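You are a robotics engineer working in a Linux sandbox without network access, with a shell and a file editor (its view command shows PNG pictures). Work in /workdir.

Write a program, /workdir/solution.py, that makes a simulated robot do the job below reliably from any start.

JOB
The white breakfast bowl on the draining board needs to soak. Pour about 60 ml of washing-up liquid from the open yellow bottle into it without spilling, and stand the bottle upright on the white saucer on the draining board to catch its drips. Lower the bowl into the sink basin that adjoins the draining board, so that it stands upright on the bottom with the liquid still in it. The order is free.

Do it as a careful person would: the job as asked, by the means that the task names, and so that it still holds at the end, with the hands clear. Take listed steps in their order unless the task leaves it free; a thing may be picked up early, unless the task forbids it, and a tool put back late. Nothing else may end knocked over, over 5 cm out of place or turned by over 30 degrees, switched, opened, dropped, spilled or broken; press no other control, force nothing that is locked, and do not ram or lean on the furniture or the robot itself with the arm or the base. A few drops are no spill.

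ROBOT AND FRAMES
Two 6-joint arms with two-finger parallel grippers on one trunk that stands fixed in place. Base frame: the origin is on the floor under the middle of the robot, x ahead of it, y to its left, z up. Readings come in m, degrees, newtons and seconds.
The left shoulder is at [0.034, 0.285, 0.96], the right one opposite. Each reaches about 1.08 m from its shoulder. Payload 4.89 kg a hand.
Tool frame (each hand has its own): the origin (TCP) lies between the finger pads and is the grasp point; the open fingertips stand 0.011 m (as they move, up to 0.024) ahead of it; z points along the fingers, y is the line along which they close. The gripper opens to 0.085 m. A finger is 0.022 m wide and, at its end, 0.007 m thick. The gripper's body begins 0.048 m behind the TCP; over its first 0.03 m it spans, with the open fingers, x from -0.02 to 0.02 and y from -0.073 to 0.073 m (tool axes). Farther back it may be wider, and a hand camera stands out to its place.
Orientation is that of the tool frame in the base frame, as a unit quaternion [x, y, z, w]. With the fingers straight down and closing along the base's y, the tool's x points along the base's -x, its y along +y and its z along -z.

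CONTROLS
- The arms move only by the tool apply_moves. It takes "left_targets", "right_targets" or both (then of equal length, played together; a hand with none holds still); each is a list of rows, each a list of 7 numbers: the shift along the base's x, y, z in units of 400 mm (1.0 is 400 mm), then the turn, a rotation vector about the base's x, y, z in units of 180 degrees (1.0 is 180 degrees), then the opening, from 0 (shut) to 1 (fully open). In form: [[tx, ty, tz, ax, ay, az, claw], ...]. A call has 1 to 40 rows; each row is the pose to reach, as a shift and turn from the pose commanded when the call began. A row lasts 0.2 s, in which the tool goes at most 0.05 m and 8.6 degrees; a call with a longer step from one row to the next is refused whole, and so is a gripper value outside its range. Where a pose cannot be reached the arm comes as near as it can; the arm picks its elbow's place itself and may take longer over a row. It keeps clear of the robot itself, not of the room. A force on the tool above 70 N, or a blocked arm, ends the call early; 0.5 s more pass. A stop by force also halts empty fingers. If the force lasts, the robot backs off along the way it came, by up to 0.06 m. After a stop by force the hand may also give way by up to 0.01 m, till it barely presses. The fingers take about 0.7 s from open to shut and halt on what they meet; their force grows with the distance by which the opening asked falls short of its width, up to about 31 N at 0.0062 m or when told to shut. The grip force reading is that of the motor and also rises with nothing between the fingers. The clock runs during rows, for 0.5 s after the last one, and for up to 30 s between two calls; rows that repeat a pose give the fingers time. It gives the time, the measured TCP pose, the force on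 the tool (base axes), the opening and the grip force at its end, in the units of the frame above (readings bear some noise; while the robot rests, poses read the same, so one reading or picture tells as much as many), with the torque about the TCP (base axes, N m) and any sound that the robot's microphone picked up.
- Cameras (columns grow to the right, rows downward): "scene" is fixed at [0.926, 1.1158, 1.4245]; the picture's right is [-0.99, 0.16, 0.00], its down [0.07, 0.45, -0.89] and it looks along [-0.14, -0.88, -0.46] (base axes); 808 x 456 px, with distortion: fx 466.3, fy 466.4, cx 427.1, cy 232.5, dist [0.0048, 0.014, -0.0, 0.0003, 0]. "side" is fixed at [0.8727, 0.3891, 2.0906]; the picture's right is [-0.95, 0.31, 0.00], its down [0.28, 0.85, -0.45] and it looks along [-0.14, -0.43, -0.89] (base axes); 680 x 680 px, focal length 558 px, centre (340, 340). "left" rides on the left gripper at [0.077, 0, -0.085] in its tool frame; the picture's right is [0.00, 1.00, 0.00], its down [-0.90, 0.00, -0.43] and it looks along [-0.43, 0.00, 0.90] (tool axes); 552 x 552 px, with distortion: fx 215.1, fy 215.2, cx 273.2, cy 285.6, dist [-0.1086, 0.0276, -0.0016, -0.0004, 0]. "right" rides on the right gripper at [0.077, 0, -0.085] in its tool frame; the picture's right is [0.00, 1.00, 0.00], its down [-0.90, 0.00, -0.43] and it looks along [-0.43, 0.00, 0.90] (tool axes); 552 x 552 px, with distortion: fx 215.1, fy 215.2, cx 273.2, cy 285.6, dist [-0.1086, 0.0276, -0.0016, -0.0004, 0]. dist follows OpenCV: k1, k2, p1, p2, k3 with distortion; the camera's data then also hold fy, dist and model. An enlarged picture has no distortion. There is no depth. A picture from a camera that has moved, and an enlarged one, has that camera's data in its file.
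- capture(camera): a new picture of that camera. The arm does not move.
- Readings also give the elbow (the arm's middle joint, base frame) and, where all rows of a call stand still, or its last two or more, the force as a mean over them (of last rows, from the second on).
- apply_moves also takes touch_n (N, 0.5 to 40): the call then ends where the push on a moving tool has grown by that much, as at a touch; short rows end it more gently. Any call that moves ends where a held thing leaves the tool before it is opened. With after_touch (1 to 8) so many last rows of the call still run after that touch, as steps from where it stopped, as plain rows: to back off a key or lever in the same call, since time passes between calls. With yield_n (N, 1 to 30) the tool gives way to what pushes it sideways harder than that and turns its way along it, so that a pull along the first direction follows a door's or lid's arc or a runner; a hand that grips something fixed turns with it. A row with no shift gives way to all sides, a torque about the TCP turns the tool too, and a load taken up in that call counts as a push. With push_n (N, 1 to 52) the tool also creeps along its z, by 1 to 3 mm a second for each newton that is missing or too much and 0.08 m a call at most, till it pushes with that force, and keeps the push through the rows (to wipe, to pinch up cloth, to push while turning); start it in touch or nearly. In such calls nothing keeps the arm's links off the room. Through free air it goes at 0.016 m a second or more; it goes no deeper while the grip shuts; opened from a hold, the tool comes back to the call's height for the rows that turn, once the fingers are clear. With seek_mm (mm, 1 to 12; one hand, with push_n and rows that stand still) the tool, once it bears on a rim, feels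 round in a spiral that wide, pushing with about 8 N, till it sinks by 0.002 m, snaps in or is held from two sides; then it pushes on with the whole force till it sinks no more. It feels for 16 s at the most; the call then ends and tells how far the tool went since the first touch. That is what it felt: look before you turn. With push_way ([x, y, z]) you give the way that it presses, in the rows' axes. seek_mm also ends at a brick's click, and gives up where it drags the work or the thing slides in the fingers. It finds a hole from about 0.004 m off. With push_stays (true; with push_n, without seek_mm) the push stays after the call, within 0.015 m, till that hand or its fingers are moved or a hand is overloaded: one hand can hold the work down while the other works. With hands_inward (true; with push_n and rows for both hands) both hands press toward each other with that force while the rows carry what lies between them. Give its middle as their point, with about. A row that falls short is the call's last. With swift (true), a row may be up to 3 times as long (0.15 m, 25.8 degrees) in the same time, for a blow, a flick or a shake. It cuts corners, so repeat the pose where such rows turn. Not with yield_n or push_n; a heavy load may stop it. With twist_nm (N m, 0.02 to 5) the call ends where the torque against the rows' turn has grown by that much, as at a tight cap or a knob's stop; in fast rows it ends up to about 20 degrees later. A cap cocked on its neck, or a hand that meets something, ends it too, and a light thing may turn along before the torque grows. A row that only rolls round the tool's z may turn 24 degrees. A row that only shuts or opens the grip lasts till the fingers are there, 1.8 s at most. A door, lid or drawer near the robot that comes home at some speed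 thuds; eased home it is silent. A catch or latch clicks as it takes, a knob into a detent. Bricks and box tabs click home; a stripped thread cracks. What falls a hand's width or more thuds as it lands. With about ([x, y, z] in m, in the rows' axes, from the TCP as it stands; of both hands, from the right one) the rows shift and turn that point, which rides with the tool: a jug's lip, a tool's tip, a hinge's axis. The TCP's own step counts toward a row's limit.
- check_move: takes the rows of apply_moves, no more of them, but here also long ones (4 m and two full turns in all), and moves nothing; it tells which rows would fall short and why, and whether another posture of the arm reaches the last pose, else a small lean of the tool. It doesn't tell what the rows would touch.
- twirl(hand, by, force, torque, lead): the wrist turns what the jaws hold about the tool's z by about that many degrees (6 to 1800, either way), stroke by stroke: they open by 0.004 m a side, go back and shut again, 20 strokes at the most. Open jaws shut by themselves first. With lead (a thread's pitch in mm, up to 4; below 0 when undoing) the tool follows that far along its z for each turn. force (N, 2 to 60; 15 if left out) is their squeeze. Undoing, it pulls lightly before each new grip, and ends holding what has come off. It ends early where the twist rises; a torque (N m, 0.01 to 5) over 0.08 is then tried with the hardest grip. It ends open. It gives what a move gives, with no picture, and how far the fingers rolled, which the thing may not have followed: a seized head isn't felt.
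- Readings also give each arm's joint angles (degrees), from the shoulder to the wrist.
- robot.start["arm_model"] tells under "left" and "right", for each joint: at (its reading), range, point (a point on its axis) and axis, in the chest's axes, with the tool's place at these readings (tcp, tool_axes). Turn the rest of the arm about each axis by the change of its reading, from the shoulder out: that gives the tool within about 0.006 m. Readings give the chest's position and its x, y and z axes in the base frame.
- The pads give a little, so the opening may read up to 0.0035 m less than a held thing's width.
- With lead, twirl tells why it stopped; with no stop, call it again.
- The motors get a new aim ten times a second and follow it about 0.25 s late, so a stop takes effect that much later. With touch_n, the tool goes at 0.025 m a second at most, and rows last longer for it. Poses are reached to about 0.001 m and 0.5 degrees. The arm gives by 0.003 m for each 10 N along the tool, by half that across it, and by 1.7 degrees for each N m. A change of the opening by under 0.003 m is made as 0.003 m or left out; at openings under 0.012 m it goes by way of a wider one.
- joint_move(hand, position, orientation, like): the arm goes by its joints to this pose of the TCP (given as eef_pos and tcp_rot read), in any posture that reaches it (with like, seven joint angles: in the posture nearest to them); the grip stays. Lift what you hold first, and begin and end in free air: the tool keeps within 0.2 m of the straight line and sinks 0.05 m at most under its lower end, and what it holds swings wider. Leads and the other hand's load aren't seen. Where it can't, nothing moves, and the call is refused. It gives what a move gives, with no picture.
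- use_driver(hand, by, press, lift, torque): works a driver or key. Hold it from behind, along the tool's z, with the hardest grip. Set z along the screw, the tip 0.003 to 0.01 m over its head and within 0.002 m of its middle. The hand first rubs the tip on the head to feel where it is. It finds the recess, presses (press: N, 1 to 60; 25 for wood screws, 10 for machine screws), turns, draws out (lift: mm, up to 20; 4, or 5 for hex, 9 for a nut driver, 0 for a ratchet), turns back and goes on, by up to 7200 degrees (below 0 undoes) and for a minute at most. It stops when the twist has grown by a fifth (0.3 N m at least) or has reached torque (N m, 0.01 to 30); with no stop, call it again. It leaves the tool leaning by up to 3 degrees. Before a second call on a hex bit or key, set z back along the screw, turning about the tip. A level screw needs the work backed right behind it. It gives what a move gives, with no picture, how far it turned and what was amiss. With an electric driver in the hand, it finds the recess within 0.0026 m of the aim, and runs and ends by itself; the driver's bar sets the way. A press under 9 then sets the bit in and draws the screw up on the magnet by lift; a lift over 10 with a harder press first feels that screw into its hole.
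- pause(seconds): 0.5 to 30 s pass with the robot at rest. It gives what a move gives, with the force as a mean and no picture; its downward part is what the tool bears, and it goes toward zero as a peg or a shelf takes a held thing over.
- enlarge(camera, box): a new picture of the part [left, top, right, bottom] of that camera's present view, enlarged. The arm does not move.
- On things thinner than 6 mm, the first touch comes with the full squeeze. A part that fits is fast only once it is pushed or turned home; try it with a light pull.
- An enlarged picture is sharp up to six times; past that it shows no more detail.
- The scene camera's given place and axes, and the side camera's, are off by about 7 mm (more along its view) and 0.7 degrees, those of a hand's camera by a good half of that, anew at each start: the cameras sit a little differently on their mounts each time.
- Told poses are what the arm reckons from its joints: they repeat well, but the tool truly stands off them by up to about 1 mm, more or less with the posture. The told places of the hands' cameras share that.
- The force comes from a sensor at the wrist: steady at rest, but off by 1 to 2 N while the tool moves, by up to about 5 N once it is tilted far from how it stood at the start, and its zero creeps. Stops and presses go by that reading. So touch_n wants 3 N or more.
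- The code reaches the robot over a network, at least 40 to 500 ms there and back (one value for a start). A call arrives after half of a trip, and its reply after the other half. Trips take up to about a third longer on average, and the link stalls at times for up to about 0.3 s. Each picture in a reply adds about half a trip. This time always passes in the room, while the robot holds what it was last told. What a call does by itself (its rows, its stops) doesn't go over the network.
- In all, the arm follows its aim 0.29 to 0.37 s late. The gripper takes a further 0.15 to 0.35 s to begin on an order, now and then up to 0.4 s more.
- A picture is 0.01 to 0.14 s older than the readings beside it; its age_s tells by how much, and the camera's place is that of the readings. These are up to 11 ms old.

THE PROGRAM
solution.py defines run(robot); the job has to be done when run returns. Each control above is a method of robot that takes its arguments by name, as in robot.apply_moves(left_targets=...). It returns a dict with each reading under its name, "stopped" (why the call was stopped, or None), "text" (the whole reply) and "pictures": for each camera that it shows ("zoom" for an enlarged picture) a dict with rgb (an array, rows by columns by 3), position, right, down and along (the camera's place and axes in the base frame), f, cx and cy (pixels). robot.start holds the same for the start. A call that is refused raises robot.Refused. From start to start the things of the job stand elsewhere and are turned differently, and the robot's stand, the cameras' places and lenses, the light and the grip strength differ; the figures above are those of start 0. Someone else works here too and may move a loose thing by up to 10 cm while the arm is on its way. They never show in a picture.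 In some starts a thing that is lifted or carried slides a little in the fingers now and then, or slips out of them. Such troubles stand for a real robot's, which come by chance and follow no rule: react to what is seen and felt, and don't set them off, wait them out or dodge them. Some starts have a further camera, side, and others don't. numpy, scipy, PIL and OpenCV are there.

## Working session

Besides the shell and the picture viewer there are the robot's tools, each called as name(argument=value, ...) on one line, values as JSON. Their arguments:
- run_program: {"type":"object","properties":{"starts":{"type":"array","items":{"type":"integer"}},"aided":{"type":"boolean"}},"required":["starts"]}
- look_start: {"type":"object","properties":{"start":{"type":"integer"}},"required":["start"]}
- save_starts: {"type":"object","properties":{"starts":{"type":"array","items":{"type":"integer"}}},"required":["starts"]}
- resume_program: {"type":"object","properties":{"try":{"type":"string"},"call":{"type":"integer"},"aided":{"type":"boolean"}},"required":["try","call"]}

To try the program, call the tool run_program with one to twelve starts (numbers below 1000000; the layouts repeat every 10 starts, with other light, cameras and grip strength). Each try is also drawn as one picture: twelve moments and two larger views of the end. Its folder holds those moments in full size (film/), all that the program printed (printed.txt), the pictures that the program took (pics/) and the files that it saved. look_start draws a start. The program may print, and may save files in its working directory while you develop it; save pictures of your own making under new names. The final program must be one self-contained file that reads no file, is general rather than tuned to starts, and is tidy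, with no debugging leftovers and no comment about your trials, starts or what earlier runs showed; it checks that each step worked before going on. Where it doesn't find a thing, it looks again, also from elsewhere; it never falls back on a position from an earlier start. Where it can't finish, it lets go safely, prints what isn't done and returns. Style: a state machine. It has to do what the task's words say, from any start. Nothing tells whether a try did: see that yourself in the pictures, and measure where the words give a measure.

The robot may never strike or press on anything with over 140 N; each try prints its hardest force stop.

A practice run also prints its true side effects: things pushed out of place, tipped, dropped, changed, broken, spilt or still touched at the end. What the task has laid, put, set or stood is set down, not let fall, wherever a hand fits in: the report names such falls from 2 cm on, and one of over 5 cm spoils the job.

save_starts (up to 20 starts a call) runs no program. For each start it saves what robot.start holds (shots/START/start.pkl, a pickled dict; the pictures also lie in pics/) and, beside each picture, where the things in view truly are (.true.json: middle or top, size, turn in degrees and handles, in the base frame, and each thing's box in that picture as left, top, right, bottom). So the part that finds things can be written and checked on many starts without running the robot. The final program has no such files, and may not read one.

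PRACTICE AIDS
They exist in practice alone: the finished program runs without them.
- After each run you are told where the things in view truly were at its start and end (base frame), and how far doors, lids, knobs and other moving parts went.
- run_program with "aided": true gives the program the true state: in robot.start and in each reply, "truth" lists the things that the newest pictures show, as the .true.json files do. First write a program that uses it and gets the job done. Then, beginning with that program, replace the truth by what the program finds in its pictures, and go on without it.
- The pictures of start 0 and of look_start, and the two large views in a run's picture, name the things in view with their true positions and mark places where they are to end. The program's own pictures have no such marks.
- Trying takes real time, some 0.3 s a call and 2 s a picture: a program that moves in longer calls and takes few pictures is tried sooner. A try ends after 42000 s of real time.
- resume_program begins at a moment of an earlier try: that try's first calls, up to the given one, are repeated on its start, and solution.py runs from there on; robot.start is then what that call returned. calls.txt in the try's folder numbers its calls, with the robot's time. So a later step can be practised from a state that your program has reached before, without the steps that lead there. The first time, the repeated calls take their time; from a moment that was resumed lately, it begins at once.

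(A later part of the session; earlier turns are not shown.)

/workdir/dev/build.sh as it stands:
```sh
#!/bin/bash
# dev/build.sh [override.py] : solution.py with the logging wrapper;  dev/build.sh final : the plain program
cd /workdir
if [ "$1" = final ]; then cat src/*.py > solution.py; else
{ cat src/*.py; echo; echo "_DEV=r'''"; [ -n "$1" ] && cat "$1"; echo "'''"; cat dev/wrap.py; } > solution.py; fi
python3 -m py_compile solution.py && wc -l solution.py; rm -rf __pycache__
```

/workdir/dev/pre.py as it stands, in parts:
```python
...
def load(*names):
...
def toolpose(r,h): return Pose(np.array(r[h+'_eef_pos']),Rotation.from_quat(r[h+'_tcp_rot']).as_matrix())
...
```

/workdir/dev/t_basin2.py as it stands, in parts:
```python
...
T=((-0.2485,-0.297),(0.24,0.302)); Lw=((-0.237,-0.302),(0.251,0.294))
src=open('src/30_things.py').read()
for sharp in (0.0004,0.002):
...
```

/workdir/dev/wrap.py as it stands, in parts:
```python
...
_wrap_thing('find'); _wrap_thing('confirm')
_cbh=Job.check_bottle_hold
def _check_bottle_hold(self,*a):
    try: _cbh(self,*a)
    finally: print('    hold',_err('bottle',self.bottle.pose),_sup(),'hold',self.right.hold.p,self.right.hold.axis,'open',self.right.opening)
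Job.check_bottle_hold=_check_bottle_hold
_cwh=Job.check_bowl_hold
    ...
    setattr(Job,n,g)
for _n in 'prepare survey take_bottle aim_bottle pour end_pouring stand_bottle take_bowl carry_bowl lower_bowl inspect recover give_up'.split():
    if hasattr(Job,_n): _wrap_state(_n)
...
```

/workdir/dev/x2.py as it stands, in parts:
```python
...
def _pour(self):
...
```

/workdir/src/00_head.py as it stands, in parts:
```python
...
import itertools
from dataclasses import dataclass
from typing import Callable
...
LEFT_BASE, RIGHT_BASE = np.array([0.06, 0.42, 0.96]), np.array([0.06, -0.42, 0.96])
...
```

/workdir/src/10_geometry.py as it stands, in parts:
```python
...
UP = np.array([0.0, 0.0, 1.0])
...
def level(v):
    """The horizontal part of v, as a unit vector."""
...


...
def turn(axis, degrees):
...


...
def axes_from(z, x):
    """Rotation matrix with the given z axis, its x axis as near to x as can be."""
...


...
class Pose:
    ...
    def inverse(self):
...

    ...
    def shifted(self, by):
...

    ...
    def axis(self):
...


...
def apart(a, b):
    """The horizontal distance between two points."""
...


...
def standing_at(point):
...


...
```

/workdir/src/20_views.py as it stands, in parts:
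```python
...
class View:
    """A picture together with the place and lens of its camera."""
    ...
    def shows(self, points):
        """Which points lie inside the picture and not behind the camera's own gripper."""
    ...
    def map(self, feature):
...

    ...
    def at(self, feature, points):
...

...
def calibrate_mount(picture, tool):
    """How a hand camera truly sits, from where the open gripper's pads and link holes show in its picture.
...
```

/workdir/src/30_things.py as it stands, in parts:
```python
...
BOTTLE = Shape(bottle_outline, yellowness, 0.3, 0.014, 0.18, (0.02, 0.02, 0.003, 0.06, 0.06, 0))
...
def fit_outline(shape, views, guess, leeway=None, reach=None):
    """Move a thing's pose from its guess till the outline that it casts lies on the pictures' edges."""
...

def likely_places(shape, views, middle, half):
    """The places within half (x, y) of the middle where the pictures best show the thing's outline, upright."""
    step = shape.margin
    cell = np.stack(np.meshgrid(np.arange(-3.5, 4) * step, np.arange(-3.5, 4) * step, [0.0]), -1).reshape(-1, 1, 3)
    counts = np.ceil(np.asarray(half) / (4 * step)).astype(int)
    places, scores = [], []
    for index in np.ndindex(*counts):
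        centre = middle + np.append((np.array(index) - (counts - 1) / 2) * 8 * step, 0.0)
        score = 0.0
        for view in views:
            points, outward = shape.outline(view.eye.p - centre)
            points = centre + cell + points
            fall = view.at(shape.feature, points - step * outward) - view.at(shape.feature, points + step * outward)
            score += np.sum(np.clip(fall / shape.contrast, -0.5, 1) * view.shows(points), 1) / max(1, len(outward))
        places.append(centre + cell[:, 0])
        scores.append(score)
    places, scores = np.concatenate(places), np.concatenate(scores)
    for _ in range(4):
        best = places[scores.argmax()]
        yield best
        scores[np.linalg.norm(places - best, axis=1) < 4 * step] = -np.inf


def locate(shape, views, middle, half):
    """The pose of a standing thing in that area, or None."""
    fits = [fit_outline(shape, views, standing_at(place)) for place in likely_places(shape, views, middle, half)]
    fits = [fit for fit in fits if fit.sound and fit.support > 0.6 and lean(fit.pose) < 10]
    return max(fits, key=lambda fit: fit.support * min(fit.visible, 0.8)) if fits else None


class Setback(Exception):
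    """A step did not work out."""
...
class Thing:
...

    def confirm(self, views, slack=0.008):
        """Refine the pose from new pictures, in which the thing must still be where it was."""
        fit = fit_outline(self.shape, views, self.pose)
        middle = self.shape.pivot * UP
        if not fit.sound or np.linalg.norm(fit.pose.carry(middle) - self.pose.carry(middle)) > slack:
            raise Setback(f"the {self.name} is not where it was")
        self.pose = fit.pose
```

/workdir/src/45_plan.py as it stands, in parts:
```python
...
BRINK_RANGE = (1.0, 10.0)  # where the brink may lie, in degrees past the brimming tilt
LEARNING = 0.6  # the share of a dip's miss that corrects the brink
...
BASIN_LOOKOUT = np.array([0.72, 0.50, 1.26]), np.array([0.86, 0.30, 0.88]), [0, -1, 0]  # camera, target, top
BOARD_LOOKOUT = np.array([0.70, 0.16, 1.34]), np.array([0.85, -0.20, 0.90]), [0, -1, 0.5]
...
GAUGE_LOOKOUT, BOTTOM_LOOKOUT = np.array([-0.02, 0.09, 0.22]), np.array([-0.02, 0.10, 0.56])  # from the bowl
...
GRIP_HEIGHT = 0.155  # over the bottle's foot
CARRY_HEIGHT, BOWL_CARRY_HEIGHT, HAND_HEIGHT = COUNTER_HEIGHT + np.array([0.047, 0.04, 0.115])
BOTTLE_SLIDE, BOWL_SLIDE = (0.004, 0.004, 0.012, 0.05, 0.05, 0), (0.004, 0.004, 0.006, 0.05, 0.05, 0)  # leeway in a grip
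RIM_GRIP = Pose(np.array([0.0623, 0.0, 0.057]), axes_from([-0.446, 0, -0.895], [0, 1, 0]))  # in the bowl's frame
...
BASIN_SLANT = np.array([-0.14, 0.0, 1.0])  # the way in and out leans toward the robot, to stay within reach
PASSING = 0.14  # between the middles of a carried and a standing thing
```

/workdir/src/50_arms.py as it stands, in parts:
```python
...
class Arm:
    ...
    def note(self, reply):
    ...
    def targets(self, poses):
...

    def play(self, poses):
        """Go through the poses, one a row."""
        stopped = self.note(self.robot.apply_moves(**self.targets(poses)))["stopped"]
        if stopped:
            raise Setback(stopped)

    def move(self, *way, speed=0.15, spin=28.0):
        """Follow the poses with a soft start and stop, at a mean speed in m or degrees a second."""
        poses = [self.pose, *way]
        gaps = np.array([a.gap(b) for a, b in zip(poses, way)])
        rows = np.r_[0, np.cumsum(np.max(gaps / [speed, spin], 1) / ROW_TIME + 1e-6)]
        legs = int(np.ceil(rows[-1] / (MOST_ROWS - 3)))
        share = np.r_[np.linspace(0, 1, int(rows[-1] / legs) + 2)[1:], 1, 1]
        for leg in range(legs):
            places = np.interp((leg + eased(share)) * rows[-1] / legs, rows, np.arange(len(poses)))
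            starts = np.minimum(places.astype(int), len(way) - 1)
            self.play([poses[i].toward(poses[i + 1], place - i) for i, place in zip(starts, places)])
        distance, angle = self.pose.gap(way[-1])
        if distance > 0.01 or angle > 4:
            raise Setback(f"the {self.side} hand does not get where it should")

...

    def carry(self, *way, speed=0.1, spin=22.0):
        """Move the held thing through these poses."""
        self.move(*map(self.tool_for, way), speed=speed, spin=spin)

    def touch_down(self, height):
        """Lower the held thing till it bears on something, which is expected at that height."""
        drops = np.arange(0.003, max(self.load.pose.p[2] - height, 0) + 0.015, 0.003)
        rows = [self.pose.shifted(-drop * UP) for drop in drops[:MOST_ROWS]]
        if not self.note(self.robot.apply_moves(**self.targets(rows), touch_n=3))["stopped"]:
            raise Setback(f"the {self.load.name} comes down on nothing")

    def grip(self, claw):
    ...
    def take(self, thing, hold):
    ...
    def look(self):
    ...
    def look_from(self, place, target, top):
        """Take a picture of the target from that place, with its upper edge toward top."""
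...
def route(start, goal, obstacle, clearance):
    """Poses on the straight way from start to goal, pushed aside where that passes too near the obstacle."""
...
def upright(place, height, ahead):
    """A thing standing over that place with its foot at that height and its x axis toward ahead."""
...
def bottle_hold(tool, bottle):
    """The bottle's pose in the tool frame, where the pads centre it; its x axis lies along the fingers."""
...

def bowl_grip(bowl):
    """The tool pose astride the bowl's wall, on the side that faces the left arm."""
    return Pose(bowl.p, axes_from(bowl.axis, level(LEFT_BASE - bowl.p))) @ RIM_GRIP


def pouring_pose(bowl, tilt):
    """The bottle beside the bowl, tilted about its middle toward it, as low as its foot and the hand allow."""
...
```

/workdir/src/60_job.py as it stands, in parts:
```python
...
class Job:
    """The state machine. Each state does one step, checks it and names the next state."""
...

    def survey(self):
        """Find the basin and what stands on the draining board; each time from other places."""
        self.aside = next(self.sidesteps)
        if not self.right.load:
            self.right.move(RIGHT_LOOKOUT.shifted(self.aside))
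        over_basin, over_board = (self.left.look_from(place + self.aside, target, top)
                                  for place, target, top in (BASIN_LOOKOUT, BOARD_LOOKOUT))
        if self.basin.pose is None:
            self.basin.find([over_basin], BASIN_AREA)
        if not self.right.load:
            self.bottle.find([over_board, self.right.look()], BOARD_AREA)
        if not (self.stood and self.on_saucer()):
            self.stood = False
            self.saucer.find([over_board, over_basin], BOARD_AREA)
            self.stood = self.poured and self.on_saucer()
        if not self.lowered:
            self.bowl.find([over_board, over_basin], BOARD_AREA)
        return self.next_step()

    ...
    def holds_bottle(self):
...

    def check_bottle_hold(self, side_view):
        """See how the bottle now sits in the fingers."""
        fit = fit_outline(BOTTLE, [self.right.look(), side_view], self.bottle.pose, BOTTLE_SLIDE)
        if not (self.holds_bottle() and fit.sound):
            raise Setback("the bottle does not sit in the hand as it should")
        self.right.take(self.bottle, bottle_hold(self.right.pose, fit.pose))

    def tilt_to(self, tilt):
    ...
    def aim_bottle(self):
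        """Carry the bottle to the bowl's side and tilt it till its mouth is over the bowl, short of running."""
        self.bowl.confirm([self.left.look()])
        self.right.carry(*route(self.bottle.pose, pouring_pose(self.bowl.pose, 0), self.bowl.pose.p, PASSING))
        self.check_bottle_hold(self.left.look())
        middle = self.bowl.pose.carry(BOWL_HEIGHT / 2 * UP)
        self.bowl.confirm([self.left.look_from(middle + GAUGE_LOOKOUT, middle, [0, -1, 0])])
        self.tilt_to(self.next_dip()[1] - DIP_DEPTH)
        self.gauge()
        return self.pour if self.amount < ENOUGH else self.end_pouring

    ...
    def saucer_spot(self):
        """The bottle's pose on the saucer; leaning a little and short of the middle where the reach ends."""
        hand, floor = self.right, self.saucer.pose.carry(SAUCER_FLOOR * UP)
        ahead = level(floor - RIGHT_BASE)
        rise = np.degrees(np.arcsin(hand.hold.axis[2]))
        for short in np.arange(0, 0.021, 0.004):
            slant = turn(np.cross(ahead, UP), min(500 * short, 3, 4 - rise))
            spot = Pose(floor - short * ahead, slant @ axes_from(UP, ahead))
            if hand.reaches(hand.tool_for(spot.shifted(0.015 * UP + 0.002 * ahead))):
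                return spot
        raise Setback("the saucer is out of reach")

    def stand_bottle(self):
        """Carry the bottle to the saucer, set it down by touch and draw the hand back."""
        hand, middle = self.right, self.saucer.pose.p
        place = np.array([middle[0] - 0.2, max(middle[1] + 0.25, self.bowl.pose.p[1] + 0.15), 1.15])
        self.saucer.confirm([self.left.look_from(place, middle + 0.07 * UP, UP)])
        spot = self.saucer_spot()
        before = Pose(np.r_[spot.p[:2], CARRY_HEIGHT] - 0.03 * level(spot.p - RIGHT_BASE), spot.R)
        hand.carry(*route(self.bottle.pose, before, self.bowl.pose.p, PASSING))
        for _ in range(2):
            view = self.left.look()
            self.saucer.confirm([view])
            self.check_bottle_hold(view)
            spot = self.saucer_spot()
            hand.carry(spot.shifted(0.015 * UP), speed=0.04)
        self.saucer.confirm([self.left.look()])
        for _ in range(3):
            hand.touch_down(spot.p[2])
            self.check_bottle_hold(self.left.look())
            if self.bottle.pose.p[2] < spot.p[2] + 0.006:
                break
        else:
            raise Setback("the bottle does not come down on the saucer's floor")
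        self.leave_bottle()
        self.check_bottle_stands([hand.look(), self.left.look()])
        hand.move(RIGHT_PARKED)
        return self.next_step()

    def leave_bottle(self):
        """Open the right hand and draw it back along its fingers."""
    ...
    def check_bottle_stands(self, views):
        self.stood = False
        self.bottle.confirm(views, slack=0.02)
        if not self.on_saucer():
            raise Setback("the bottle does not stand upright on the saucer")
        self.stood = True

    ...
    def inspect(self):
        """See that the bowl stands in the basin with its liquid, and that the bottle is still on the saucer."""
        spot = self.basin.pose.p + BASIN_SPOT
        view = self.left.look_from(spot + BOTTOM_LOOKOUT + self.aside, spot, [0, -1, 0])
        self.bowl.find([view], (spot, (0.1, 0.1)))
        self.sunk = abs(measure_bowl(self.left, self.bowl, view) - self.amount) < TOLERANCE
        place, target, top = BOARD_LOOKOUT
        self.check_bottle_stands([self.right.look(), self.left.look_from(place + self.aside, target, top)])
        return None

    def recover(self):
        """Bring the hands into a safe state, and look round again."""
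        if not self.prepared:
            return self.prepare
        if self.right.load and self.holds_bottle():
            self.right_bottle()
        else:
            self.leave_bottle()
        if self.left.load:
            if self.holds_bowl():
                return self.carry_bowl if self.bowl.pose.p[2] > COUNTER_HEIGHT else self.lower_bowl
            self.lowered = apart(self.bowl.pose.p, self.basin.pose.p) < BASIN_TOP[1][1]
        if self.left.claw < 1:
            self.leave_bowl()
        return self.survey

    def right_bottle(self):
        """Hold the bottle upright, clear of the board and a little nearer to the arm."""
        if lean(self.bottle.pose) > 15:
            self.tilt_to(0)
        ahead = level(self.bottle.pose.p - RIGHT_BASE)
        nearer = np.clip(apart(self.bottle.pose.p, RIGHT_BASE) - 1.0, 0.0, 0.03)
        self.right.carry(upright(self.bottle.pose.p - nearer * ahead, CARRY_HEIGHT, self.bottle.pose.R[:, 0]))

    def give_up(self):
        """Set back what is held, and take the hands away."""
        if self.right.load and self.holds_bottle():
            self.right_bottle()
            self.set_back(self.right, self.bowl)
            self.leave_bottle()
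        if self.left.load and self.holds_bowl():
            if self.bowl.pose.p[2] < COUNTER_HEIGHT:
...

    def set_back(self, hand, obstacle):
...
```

```bash
cd /workdir; cut -c1-190 runs/014_start50/dev.txt | sed -n '1,32p'; echo ...; tail -12 runs/014_start50/dev.txt | cut -c1-190; echo; grep -B3 -A8 "FAILED" runs/014_start59/dev.txt | cut -c1-150; grep -A8 "== stand" runs/014_start58/dev.txt | cut -c1-150
```

```text
== prepare call 0 t 0 real 0 amount 0.0 
== survey call 2 t 6.0 real 11 amount 0.0 
    find basin err [-0.9  3.5 -2.9] tilt 0.0/None 
    find bottle err [-5.2  2.6 -1.8] tilt 2.7/1 
    find saucer err [-0.2  1.6 -3.5] tilt 2.6/0 
    find bowl err [ 1.1 -0.7 -3.9] tilt 3.4/2 
== take_bottle call 8 t 18.3 real 45 amount 0.0 
    confirm bottle err [-4.9  1.7 -2. ] tilt 2.7/1 sup 0.85 vis 1.00
    confirm bottle err [-4.4  1.2 -1.6] tilt 2.5/1 sup 0.88 vis 1.00
    confirm bottle err [-4.1  0.9 -1.1] tilt 2.8/1 sup 0.87 vis 1.00
    confirm bottle err [-3.   0.5 -0.6] tilt 2.9/1 sup 0.78 vis 1.00
    confirm bottle err [-1.1  0.4 -0.6] tilt 1.6/1 sup 0.77 vis 1.00
    hold err [-3.8  0.1 -1.6] tilt 1.6/0 sup 0.79 vis 1.00 hold [-0.156  -0.     -0.0071] [0.9979 0.     0.0642] open 0.0737
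== aim_bottle call 30 t 55.2 real 145 amount 0.0 
    confirm bowl err [-1.1  2.2  2.9] tilt 3.1/2 sup 1.00 vis 0.94
   slow call 32 apply_moves 49 s real t 62.5
    hold err [-17.   -0.   46.4] tilt 0.5/24 sup 0.11 vis 1.00 hold [-0.156  -0.     -0.0071] [0.9979 0.     0.0642] open 0.0728
aim_bottle: the bottle does not sit in the hand as it should
== recover call 34 t 62.5 real 205 amount 0.0 
== survey call 35 t 66.1 real 212 amount 0.0 
    find saucer err [ 0.1  2.  -2.8] tilt 2.3/0 
    find bowl err [-1.9 -1.  -0.6] tilt 5.0/2 
== aim_bottle call 39 t 74.7 real 248 amount 0.0 
    confirm bowl err [-2.7  0.2  2.9] tilt 4.0/2 sup 1.00 vis 0.89
    hold err [-17.3  -0.2  46.4] tilt 0.2/24 sup 0.15 vis 1.00 hold [-0.156  -0.     -0.0071] [0.9979 0.     0.0642] open 0.0728
aim_bottle: the bottle does not sit in the hand as it should
== recover call 43 t 79.2 real 269 amount 0.0 
== survey call 44 t 82.6 real 277 amount 0.0 
    find saucer err [-0.3  1.7 -3.5] tilt 3.1/0 
    find bowl err [ 1.4 -0.3 -3.7] tilt 3.9/2 
== aim_bottle call 48 t 92.8 real 318 amount 0.0 
    confirm bowl err [-0.6  3.8  2. ] tilt 3.5/2 sup 1.00 vis 1.00
...
== survey call 107 t 204.3 real 696 amount 0.0 
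    find saucer err [-0.4  2.2 -3. ] tilt 2.5/0 
    find bowl err [ 1.1 -0.8 -4.1] tilt 3.3/2 
== aim_bottle call 111 t 212.8 real 727 amount 0.0 
    confirm bowl err [-1.1  2.6  2.4] tilt 2.9/2 sup 1.00 vis 0.94
    hold err [-17.2  -0.1  45.1] tilt 0.4/24 sup 0.08 vis 1.00 hold [-0.156  -0.     -0.0071] [0.9979 0.     0.0642] open 0.0728
aim_bottle: the bottle does not sit in the hand as it should
== give_up call 115 t 217.6 real 746 amount 0.0 
give_up: the bottle finds no footing, so the hand keeps hold of it
NOT DONE: about 60 ml poured into the bowl (0 ml measured)
NOT DONE: bottle stood upright on the saucer
NOT DONE: bowl stood upright in the basin with its liquid

== aim_bottle call 30 t 40.4 real 100 amount 0.0 
    confirm bowl err [0.5 7.2 5.3] tilt 4.4/2 sup 0.99 vis 1.00
    hold err [-2.3 -0.8 -0.9] tilt 0.0/0 sup 0.84 vis 1.00 hold [-0.1558 -0.     -0.0028] [0.9985 0.     0.0539] open 0.0736
    confirm bowl FAILED sup 1.00 vis 1.00 err [0.3 1.5 1.4] tilt 2.9/2 old err [0.5 7.2 5.3] tilt 4.4/2
aim_bottle: the bowl is not where it was
== recover call 36 t 46.9 real 125 amount 0.0 
== survey call 37 t 48.4 real 130 amount 0.0 
    find saucer err [-2.2  0.7 -0.3] tilt 2.8/0 
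    find bowl err [-0.2  4.8  5.1] tilt 4.0/2 
== aim_bottle call 41 t 57.6 real 165 amount 0.0 
    confirm bowl err [-0.1  7.1  7.8] tilt 4.0/2 sup 1.00 vis 1.00
    hold err [-2.5 -1.   1.2] tilt 0.2/1 sup 0.71 vis 0.78 hold [-0.1545 -0.     -0.0033] [0.9983 0.     0.0577] open 0.0736
    confirm bowl FAILED sup 1.00 vis 1.00 err [0.1 1.9 1.5] tilt 2.9/2 old err [-0.1  7.1  7.8] tilt 4.0/2
aim_bottle: the bowl is not where it was
== recover call 47 t 64.2 real 190 amount 0.0 
== survey call 48 t 65.7 real 194 amount 0.0 
    find saucer err [-2.3  1.3  0.6] tilt 3.9/0 
    find bowl err [-0.8  2.5 -0.4] tilt 3.8/2 
== aim_bottle call 52 t 75.7 real 229 amount 0.0 
    confirm bowl err [0.2 6.3 3. ] tilt 4.1/2 sup 0.98 vis 1.00
    hold err [-2.2 -0.4 -0.9] tilt 0.4/1 sup 0.86 vis 1.00 hold [-0.1561  0.     -0.0015] [0.9988 0.     0.0495] open 0.0736
== stand_bottle call 41 t 72.0 real 200 amount 0.0 
    confirm saucer err [2.  0.3 1.8] tilt 1.4/2 sup 1.00 vis 1.00
    confirm saucer err [1.7 0.7 2.2] tilt 1.5/2 sup 0.75 vis 1.00
    hold err [0.1 0.7 2. ] tilt 0.2/0 sup 0.84 vis 0.86 hold [-0.1569  0.      0.0052] [ 0.9997 -0.      0.0246] open 0.0727
    confirm saucer err [2.  0.6 1.9] tilt 1.2/2 sup 0.78 vis 1.00
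    hold err [-0.3  0.7  2.3] tilt 0.1/1 sup 0.78 vis 1.00 hold [-0.1562  0.      0.0051] [ 0.9997 -0.      0.0256] open 0.0725
    confirm saucer err [1.6 0.9 2.3] tilt 1.3/2 sup 0.78 vis 1.00
    hold err [-0.2  0.4  2.2] tilt 0.1/1 sup 0.84 vis 1.00 hold [-0.1561  0.      0.0053] [ 0.9997 -0.      0.0253] open 0.0725
    confirm bottle err [-1.7  2.4  3.2] tilt 2.5/2 sup 0.94 vis 1.00
```

View /workdir/runs/014_start50/film.png

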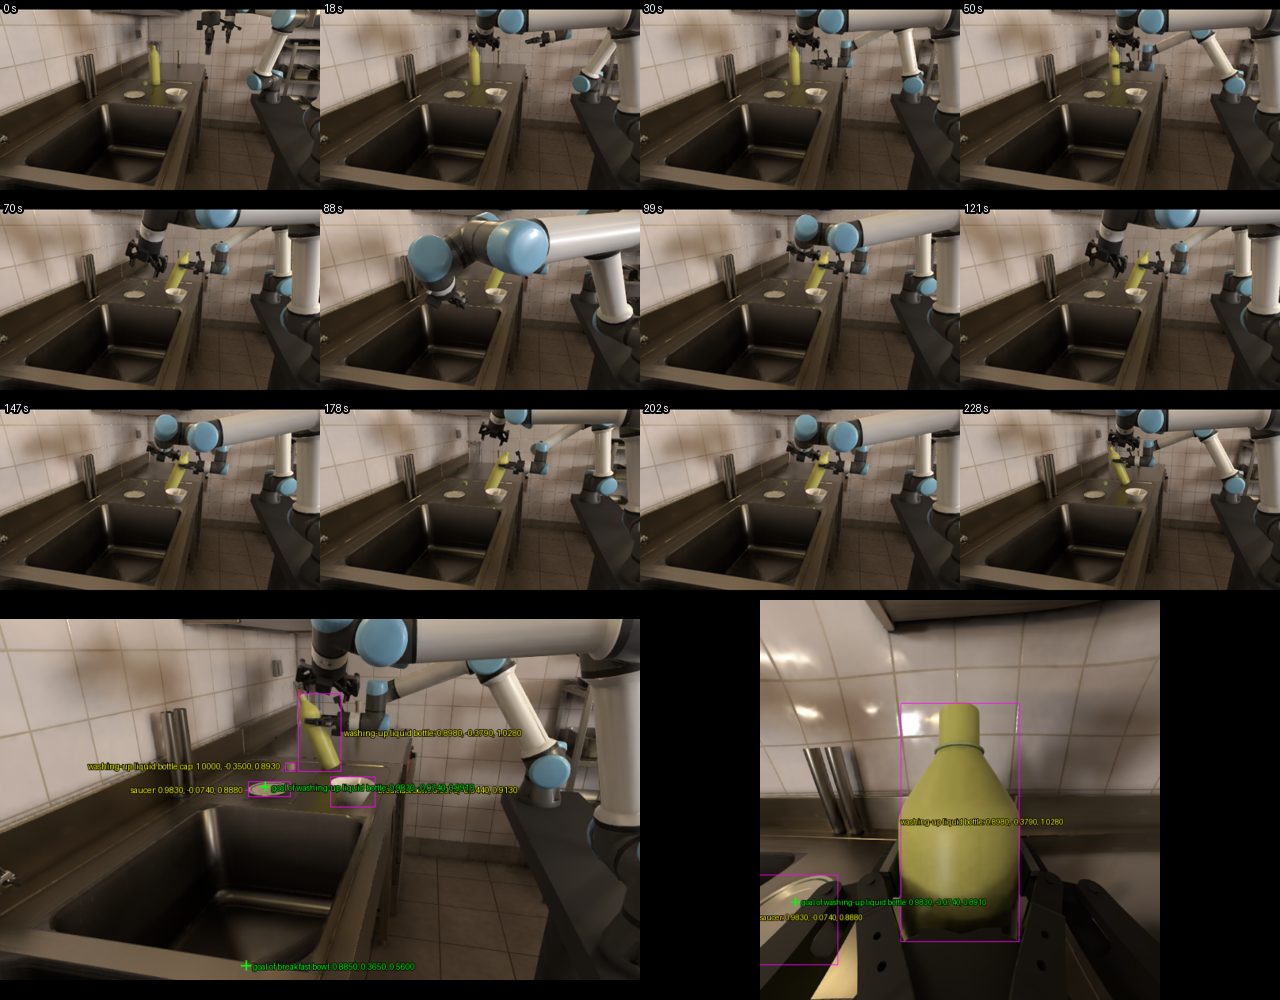

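```bash
cd /workdir
python3 - <<'E'
import pickle,numpy as np
L=pickle.load(open('runs/014_start50/log.pkl','rb'))
for i in (25,26,27,28,32,35):
    st,n,kw,r,dt=L[i-1]; print(i,st,n,len(kw.get('right_targets',[])),r.get('time_s'),r.get('right_eef_pos'),r.get('right_ft_force'),r.get('right_ft_torque'),r.get('right_opening'),r.get('right_gripper_force'),[ (t['centre'],t.get('tilt')) for t in r['truth'] if t['name'].endswith('bottle')])
print([l for l in L[31][3]['text'].split('\n') if 'truth' not in l and ('_' not in l.split(':')[0])][:8])
E
```

```text
25 take_bottle pause 0 47.4 [0.9222, -0.3799, 1.0351] [0.2, -1.3, -5.2] [0.14, -0.79, 0.19] 0.0853 0.1 [([0.928, -0.38, 1.03], 1)]
26 take_bottle apply_moves 3 50.3 [0.9218, -0.3797, 1.0351] [-0.8, -1.4, -5.4] [0.13, -0.81, 0.22] 0.0737 24.5 [([0.928, -0.379, 1.03], 1)]
27 take_bottle apply_moves 8 53.1 [0.9185, -0.379, 1.0817] [0.1, -1.0, -12.0] [0.14, -0.78, 0.16] 0.0737 24.4 [([0.925, -0.379, 1.076], 0)]
28 take_bottle pause 0 55.2 [0.9185, -0.379, 1.0816] [0.0, -0.9, -12.2] [0.13, -0.82, 0.15] 0.0737 24.6 [([0.925, -0.379, 1.076], 0)]
32 aim_bottle apply_moves 17 62.5 [0.6912, -0.196, 1.0836] [0.5, -2.0, -9.0] [0.11, -0.62, 0.26] 0.0728 20.7 [([0.711, -0.196, 1.03], 24)]
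35 recover apply_moves 3 66.1 [0.6899, -0.1964, 1.0832] [0.2, -2.1, -6.3] [0.05, -0.6, 0.23] 0.0728 21.1 [([0.71, -0.196, 1.03], 24)]
["right joints allow a turn about the tool's z of: [170.0, -170.0]", 'chest position: [0.0001, -0.0001, 0.9602]', 'chest axes: [[1.0, 0.0, -0.0001], [0.0, 1.0, 0.0], [0.0001, 0.0, 1.0]]']
```

```bash
cd /workdir; python3 - <<'E'
def sub(f,a,b):
    s=open(f).read(); assert s.count(a)==1,(f,a,s.count(a)); open(f,'w').write(s.replace(a,b))
f='src/30_things.py'
s=open(f).read(); a=s.index('def likely_places'); b=s.index('def locate')
s=s[:a]+'''def likeness(shape, views, pose, shifts):
    """For each shift of the pose, how well the pictures show the thing's outline at about that place."""
    score = 0.0
    for view in views:
        points, outward = shape.outline(pose.inverse().carry(view.eye.p))
        points, step = pose.carry(points) + shifts[:, None], shape.margin * outward @ pose.R.T
        fall = view.at(shape.feature, points - step) - view.at(shape.feature, points + step)
        score += np.sum(np.clip(fall / shape.contrast, -0.5, 1) * view.shows(points), 1) / max(1, len(step))
    return score


def likely_places(shape, views, middle, half):
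    """The places within half (x, y) of the middle where the pictures best show the thing, upright."""
    steps = np.arange(-3.5, 4) * shape.margin
    cell = np.stack(np.meshgrid(steps, steps, [0.0]), -1).reshape(-1, 3)
    counts = np.ceil(np.asarray(half) / (4 * shape.margin)).astype(int)
    centres = [middle + np.append((index - (counts - 1) / 2) * 8 * shape.margin, 0.0) for index in np.ndindex(*counts)]
    places = np.concatenate([centre + cell for centre in centres])
    scores = np.concatenate([likeness(shape, views, standing_at(centre), cell) for centre in centres])
    for _ in range(4):
        best = places[scores.argmax()]
        yield best
        scores[np.linalg.norm(places - best, axis=1) < 4 * shape.margin] = -np.inf


def likely_held_bottle(views, tool):
    """The pose in which the pictures best show a bottle that has slid and swung between the pads."""
    heights = np.arange(0.11, 0.245, 0.007)
    choices = []
    for pitch in range(-36, 37, 3):
        pose = Pose(tool.p, tool.R @ turn([0, 1, 0], pitch) @ axes_from([1, 0, 0], [0, 0, 1]))
        shifts = -heights[:, None] * pose.axis
        scores = likeness(BOTTLE, views, pose, shifts)
        choices.append((scores.max(), pose.shifted(shifts[scores.argmax()])))
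    return max(choices, key=lambda choice: choice[0])[1]


'''+s[b:]
open(f,'w').write(s)
sub(f,'def confirm(self, views, slack=0.008):','def confirm(self, views):')
sub(f,'self.pose.carry(middle)) > slack:','self.pose.carry(middle)) > 0.016:')
f='src/50_arms.py'
sub(f,'''    def play(self, poses):
        """Go through the poses, one a row."""
        stopped = self.note(self.robot.apply_moves(**self.targets(poses)))["stopped"]''','''    def play(self, poses, **limits):
        """Go through the poses, one a row."""
        stopped = self.note(self.robot.apply_moves(**self.targets(poses), **limits))["stopped"]''')
sub(f,'def move(self, *way, speed=0.15, spin=28.0):','def move(self, *way, speed=0.15, spin=28.0, **limits):')
sub(f,'for i, place in zip(starts, places)])','for i, place in zip(starts, places)], **limits)')
sub(f,'def carry(self, *way, speed=0.1, spin=22.0):','def carry(self, *way, speed=0.1, spin=22.0, **limits):')
sub(f,'self.move(*map(self.tool_for, way), speed=speed, spin=spin)','self.move(*map(self.tool_for, way), speed=speed, spin=spin, **limits)')
sub(f,'**self.targets(rows), touch_n=3)','**self.targets(rows), touch_n=TOUCH)')
sub('src/45_plan.py','PASSING = 0.14','TOUCH = 3.0  # N\nPASSING = 0.14')
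sub('src/45_plan.py','[0.047, 0.04, 0.115]','[0.047, 0.022, 0.115]')
sub('src/45_plan.py','(0.004, 0.004, 0.012, 0.05, 0.05, 0), (0.004','(0.006, 0.004, 0.012, 0.05, 0.05, 0), (0.004')
f='src/60_job.py'
sub(f,'''    def check_bottle_hold(self, side_view):
        """See how the bottle now sits in the fingers."""
        fit = fit_outline(BOTTLE, [self.right.look(), side_view], self.bottle.pose, BOTTLE_SLIDE)
        if not (self.holds_bottle() and fit.sound):
            raise Setback("the bottle does not sit in the hand as it should")
        self.right.take(self.bottle, bottle_hold(self.right.pose, fit.pose))
''','''    def see_bottle_hold(self, side_view):
        """See how the bottle now sits in the fingers; tells whether that is still a good grip."""
        hand, views = self.right, [self.right.look(), side_view]
        guesses = self.bottle.pose, likely_held_bottle(views, hand.pose)
        fit = max((fit_outline(BOTTLE, views, guess, BOTTLE_SLIDE) for guess in guesses), key=lambda fit: fit.support)
        if not (self.holds_bottle() and fit.sound):
            raise Setback("the bottle is not to be seen in the hand")
        hand.take(self.bottle, bottle_hold(hand.pose, fit.pose))
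        ahead, _, height = hand.hold.inverse().p
        return abs(ahead) < 0.014 and abs(height - GRIP_HEIGHT) < 0.025 and abs(pitch_in_hand(hand.hold)) < 9

    def check_bottle_hold(self, side_view):
        if not self.see_bottle_hold(side_view):
            raise Setback("the bottle has slid too far in the fingers")

    def carry_bottle(self, goal):
        """Past the bowl and low over the board, stopping as soon as the bottle's foot touches anything."""
        self.right.carry(*route(self.bottle.pose, goal, self.bowl.pose.p, PASSING), speed=0.05, touch_n=TOUCH)
''')
sub(f,'self.right.carry(*route(self.bottle.pose, pouring_pose(self.bowl.pose, 0), self.bowl.pose.p, PASSING))','self.carry_bottle(pouring_pose(self.bowl.pose, 0))')
sub(f,'''        before = Pose(np.r_[spot.p[:2], CARRY_HEIGHT] - 0.03 * level(spot.p - RIGHT_BASE), spot.R)
        hand.carry(*route(self.bottle.pose, before, self.bowl.pose.p, PASSING))
''','''        self.carry_bottle(Pose(np.r_[spot.p[:2], CARRY_HEIGHT] - 0.03 * level(spot.p - RIGHT_BASE), spot.R))
''')
sub(f,'''        rise = np.degrees(np.arcsin(hand.hold.axis[2]))
''','')
sub(f,'min(500 * short, 3, 4 - rise))','min(500 * short, 3, 4 - pitch_in_hand(hand.hold)))')
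sub(f,'''            hand.touch_down(spot.p[2])
            self.check_bottle_hold(self.left.look())''','''            hand.touch_down(spot.p[2])
            self.see_bottle_hold(self.left.look())''')
sub(f,'self.bottle.confirm(views, slack=0.02)','self.bottle.confirm(views)')
sub(f,'''            self.right_bottle()
        else:
            self.leave_bottle()
''','''            return self.secure_bottle
        self.leave_bottle()
''')
s=open(f).read(); a=s.index('    def right_bottle'); b=s.index('    def give_up')
s=s[:a]+'''    def secure_bottle(self):
        """See how the bottle is held and right it; if it has slid far, set it back so as to take it anew."""
        self.aside = next(self.sidesteps)
        good = self.see_bottle_hold(self.look_from(BOARD_LOOKOUT))
        self.right_bottle()
        if not good:
            self.set_back(self.right, self.bowl)
            self.leave_bottle()
        return self.survey

    def right_bottle(self):
        """Hold the bottle clear of the board, and as upright as it goes without the wrist coming down too far."""
        hand = self.right
        excess = max(0.0, pitch_in_hand(hand.hold) - 10)
        hand.take(self.bottle, Pose(hand.hold.p, turn([0, 1, 0], excess) @ hand.hold.R))
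        if abs(hand.pose.R[2, 1]) > 0.25:
            self.tilt_to(0)
        nearer = np.clip(apart(hand.pose.p, RIGHT_BASE) - 1.0, 0.0, 0.03) * level(hand.pose.p - RIGHT_BASE)
        lifted = self.bottle.pose.shifted((CARRY_HEIGHT - self.bottle.pose.p[2]) * UP - nearer)
        hand.carry(lifted, upright(lifted.carry(GRIP_HEIGHT * UP), CARRY_HEIGHT, lifted.R[:, 0]), speed=0.05, spin=12)

'''+s[b:]
open(f,'w').write(s)
sub(f,'''    def survey(self):''','''    def look_from(self, lookout):
        place, target, top = lookout
        return self.left.look_from(place + self.aside, target, top)

    def survey(self):''')
sub(f,'''        over_basin, over_board = (self.left.look_from(place + self.aside, target, top)
                                  for place, target, top in (BASIN_LOOKOUT, BOARD_LOOKOUT))
''','''        over_basin, over_board = self.look_from(BASIN_LOOKOUT), self.look_from(BOARD_LOOKOUT)
''')
sub(f,'''        view = self.left.look_from(spot + BOTTOM_LOOKOUT + self.aside, spot, [0, -1, 0])''','''        view = self.look_from((spot + BOTTOM_LOOKOUT, spot, [0, -1, 0]))''')
sub(f,'''        place, target, top = BOARD_LOOKOUT
        self.check_bottle_stands([self.right.look(), self.left.look_from(place + self.aside, target, top)])''','''        self.check_bottle_stands([self.right.look(), self.look_from(BOARD_LOOKOUT)])''')
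sub('src/50_arms.py','''def bowl_grip(''','''def pitch_in_hand(hold):
    """Degrees by which the held bottle's top leans toward the fingertips."""
    return float(np.degrees(np.arcsin(hold.axis[2])))


def bowl_grip(''')
w='dev/wrap.py'
sub(w,'''_cbh=Job.check_bottle_hold
def _check_bottle_hold(self,*a):
    try: _cbh(self,*a)''','''_cbh=Job.see_bottle_hold
def _check_bottle_hold(self,*a):
    try: return _cbh(self,*a)''')
sub(w,"Job.check_bottle_hold=_check","Job.see_bottle_hold=_check")
sub(w,"inspect recover give_up","inspect recover secure_bottle give_up")
E
cat > dev/t_hold.py <<'E'
exec(open('dev/pre.py').read())
load('00','10','20','30','40','45','50')
print(pitch_in_hand(Pose(np.zeros(3),turn([0,1,0],14)@axes_from([np.cos(.42),0,np.sin(.42)],[0,0,1]))))
for run in sys.argv[1:]:
    L=pickle.load(open(f'runs/{run}/log.pkl','rb')); last=None; M={}; V={}; out=[]
    for i,(st,n,kw,r,dt) in enumerate(L):
        if 'left_eef_pos' in r: last=r
        if n=='capture':
            h=kw['camera']; tool=toolpose(last,h); p=r['pictures'][h]
            if h not in M: M[h]=calibrate_mount(p,tool)
            V[h]=View(p,tool,M[h],last[h+'_opening'])
            if h=='right' and last['right_opening']<0.08 and len(out)<7:
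                t=[t for t in r['truth'] if t['name'].endswith('bottle')][0]; t0=time.time()
                g=likely_held_bottle([V['right'],V['left']],tool); t1=time.time(); f=fit_outline(BOTTLE,[V['right'],V['left']],g,BOTTLE_SLIDE)
                out.append('%s %.0f/%.0f sup %.2f'%(st[:4],1e3*np.linalg.norm(g.carry(0.149*UP)-t['centre']),1e3*np.linalg.norm(f.pose.carry(0.149*UP)-t['centre']),f.support))
    print(run,' | '.join(out),'%.2f s'%(t1-t0),bottle_hold(tool,f.pose).inverse().p if 0 else '')
E
python3 dev/t_hold.py 014_start50 014_start51 014_start53 014_start55 014_start58 014_start59
```

```text
10.064227395494575
014_start50 take 20/6 sup 0.79 | aim_ 10/3 sup 0.70 | aim_ 10/3 sup 0.74 | aim_ 10/2 sup 0.70 | aim_ 10/2 sup 0.76 | aim_ 10/3 sup 0.75 | aim_ 11/2 sup 0.66 0.09 s 
014_start51 take 8/1 sup 0.67 | aim_ 8/1 sup 0.72 | aim_ 35/35 sup 0.23 | stan 10/3 sup 0.76 | stan 10/3 sup 0.78 | stan 10/3 sup 0.78 0.09 s 
014_start53 take 78/94 sup 0.29 | aim_ 85/91 sup 0.21 | aim_ 43/50 sup 0.20 | stan 23/1 sup 0.91 | stan 16/1 sup 0.92 | stan 15/1 sup 0.93 0.09 s 
014_start55 take 10/1 sup 0.64 | aim_ 10/1 sup 0.75 | aim_ 39/34 sup 0.20 | stan 11/1 sup 0.92 | stan 11/1 sup 0.92 | stan 11/1 sup 0.91 0.08 s 
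014_start58 take 13/2 sup 0.78 | aim_ 12/3 sup 0.77 | aim_ 14/4 sup 0.65 | stan 12/2 sup 0.84 | stan 18/2 sup 0.77 | stan 19/2 sup 0.83 0.08 s 
014_start59 take 20/4 sup 0.78 | aim_ 20/3 sup 0.85 | aim_ 20/3 sup 0.73 | aim_ 20/2 sup 0.86 | aim_ 71/78 sup 0.25 | stan 20/2 sup 0.85 | stan 21/1 sup 0.86 0.08 s 
```

```bash
cd /workdir; python3 - <<'E'
def sub(f,a,b):
    s=open(f).read(); assert s.count(a)==1,(f,a,s.count(a)); open(f,'w').write(s.replace(a,b))
f='src/30_things.py'
sub(f,'''    heights = np.arange(0.11, 0.245, 0.007)
    choices = []
    for pitch in range(-36, 37, 3):
        pose = Pose(tool.p, tool.R @ turn([0, 1, 0], pitch) @ axes_from([1, 0, 0], [0, 0, 1]))
        shifts = -heights[:, None] * pose.axis
        scores = likeness(BOTTLE, views, pose, shifts)
        choices.append((scores.max(), pose.shifted(shifts[scores.argmax()])))
''','''    slides = np.stack(np.meshgrid([-0.008, 0.0, 0.008], [0.0], np.arange(-0.09, 0.04, 0.005)), -1).reshape(-1, 3)
    choices = []
    for pitch in range(-36, 37, 2):
        axes = tool.R @ turn([0, 1, 0], pitch) @ axes_from([1, 0, 0], [0, 0, 1])
        pose, shifts = Pose(tool.p - GRIP_HEIGHT * axes[:, 2], axes), slides @ axes.T
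        scores = likeness(replace(BOTTLE, margin=0.005), views, pose, shifts)
        choices.append((scores.max(), pose.shifted(shifts[scores.argmax()])))
''')
sub('src/00_head.py','import dataclass','import dataclass, replace')
E
python3 dev/t_hold.py 014_start50 014_start51 014_start53 014_start55 014_start58 014_start59 014_start52 014_start54 014_start56 014_start57
```

```text
10.064227395494575
014_start50 take 6/6 sup 0.79 | aim_ 10/3 sup 0.70 | aim_ 11/3 sup 0.74 | aim_ 10/2 sup 0.69 | aim_ 10/2 sup 0.76 | aim_ 10/3 sup 0.75 | aim_ 10/2 sup 0.65 0.24 s 
014_start51 take 6/1 sup 0.69 | aim_ 2/1 sup 0.73 | aim_ 36/33 sup 0.32 | stan 4/3 sup 0.76 | stan 3/3 sup 0.78 | stan 3/3 sup 0.78 0.24 s 
014_start53 take 7/5 sup 0.81 | aim_ 6/1 sup 0.84 | aim_ 15/16 sup 0.45 | stan 7/1 sup 0.91 | stan 7/1 sup 0.92 | stan 6/1 sup 0.93 0.22 s 
014_start55 take 5/2 sup 0.73 | aim_ 2/1 sup 0.77 | aim_ 2/3 sup 0.74 | stan 5/1 sup 0.91 | stan 3/1 sup 0.91 | stan 4/1 sup 0.91 0.24 s 
014_start58 take 3/2 sup 0.78 | aim_ 2/3 sup 0.76 | aim_ 8/4 sup 0.66 | stan 2/2 sup 0.84 | stan 2/2 sup 0.77 | stan 3/2 sup 0.84 0.24 s 
014_start59 take 5/3 sup 0.78 | aim_ 5/2 sup 0.85 | aim_ 9/1 sup 0.73 | aim_ 5/2 sup 0.86 | aim_ 37/38 sup 0.22 | stan 10/2 sup 0.85 | stan 1/1 sup 0.88 0.19 s 
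014_start52 take 5/3 sup 0.72 | aim_ 5/2 sup 0.72 | aim_ 36/36 sup 0.30 | stan 4/2 sup 0.83 | stan 5/2 sup 0.80 | stan 5/2 sup 0.85 0.21 s 
014_start54 take 2/1 sup 0.76 | aim_ 1/2 sup 0.73 | aim_ 20/18 sup 0.44 | stan 1/3 sup 0.89 | stan 1/3 sup 0.88 | stan 1/3 sup 0.85 0.20 s 
014_start56 take 0/3 sup 0.83 | aim_ 0/2 sup 0.66 | aim_ 37/39 sup 0.17 | stan 1/1 sup 0.85 | stan 1/3 sup 0.84 | stan 0/3 sup 0.81 0.20 s 
014_start57 take 1/1 sup 0.95 | aim_ 1/1 sup 0.72 | aim_ 52/54 sup 0.15 | stan 5/1 sup 0.86 | stan 1/1 sup 0.83 | stan 1/2 sup 0.83 0.20 s 
```

```bash
cd /workdir; cat > dev/dry.py <<'E'
DIP_DEPTH=2.0; LEARNING=0.0; BRINK_RANGE=(-7.0,10.0); _n=[0]; _pour=Job.pour
def _dry(self):
    _n[0]+=1
    if _n[0]<=5: _pour(self); return self.pour
    globals()['WANTED']=0
    return self.end_pouring
_dry.__name__='pour'
Job.pour=_dry
E
dev/build.sh dev/dry.py
cat > dev/summ.py <<'E'
import re,glob,sys,collections
D=collections.defaultdict(list)
for f in sorted(sum((glob.glob(f'/workdir/runs/{p}*/dev.txt') for p in sys.argv[1:]),[])):
    st=None;H=[]
    for l in open(f):
        if l.startswith('=='): st=l.split()[1]
        m=re.search(r'sup ([\d.]+) vis ([\d.]+)',l)
        if m and 'FAILED' not in l: D[(st,' '.join(l.split()[:2]))].append((float(m[1]),float(m[2]),f.split('/')[3]))
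        m=re.search(r'hold \[(.*?)\] \[(.*?)\]',l)
        if m: p=[float(x) for x in m[1].split()]; H.append((st[:2],round(-p[0]*1e3),round(p[2]*1e3)))
    if max(abs(h[1]-155) for h in H)>3: print(f.split('/')[3],' '.join('%s%d/%d'%h for h in H))
for k,v in D.items(): print(k,len(v),'sup min %.2f (%s) med %.2f vis min %.2f'%(min(v)[0],min(v)[2][4:],sorted(v)[len(v)//2][0],min(x[1] for x in v)))
E
```

```text
1154 solution.py
```

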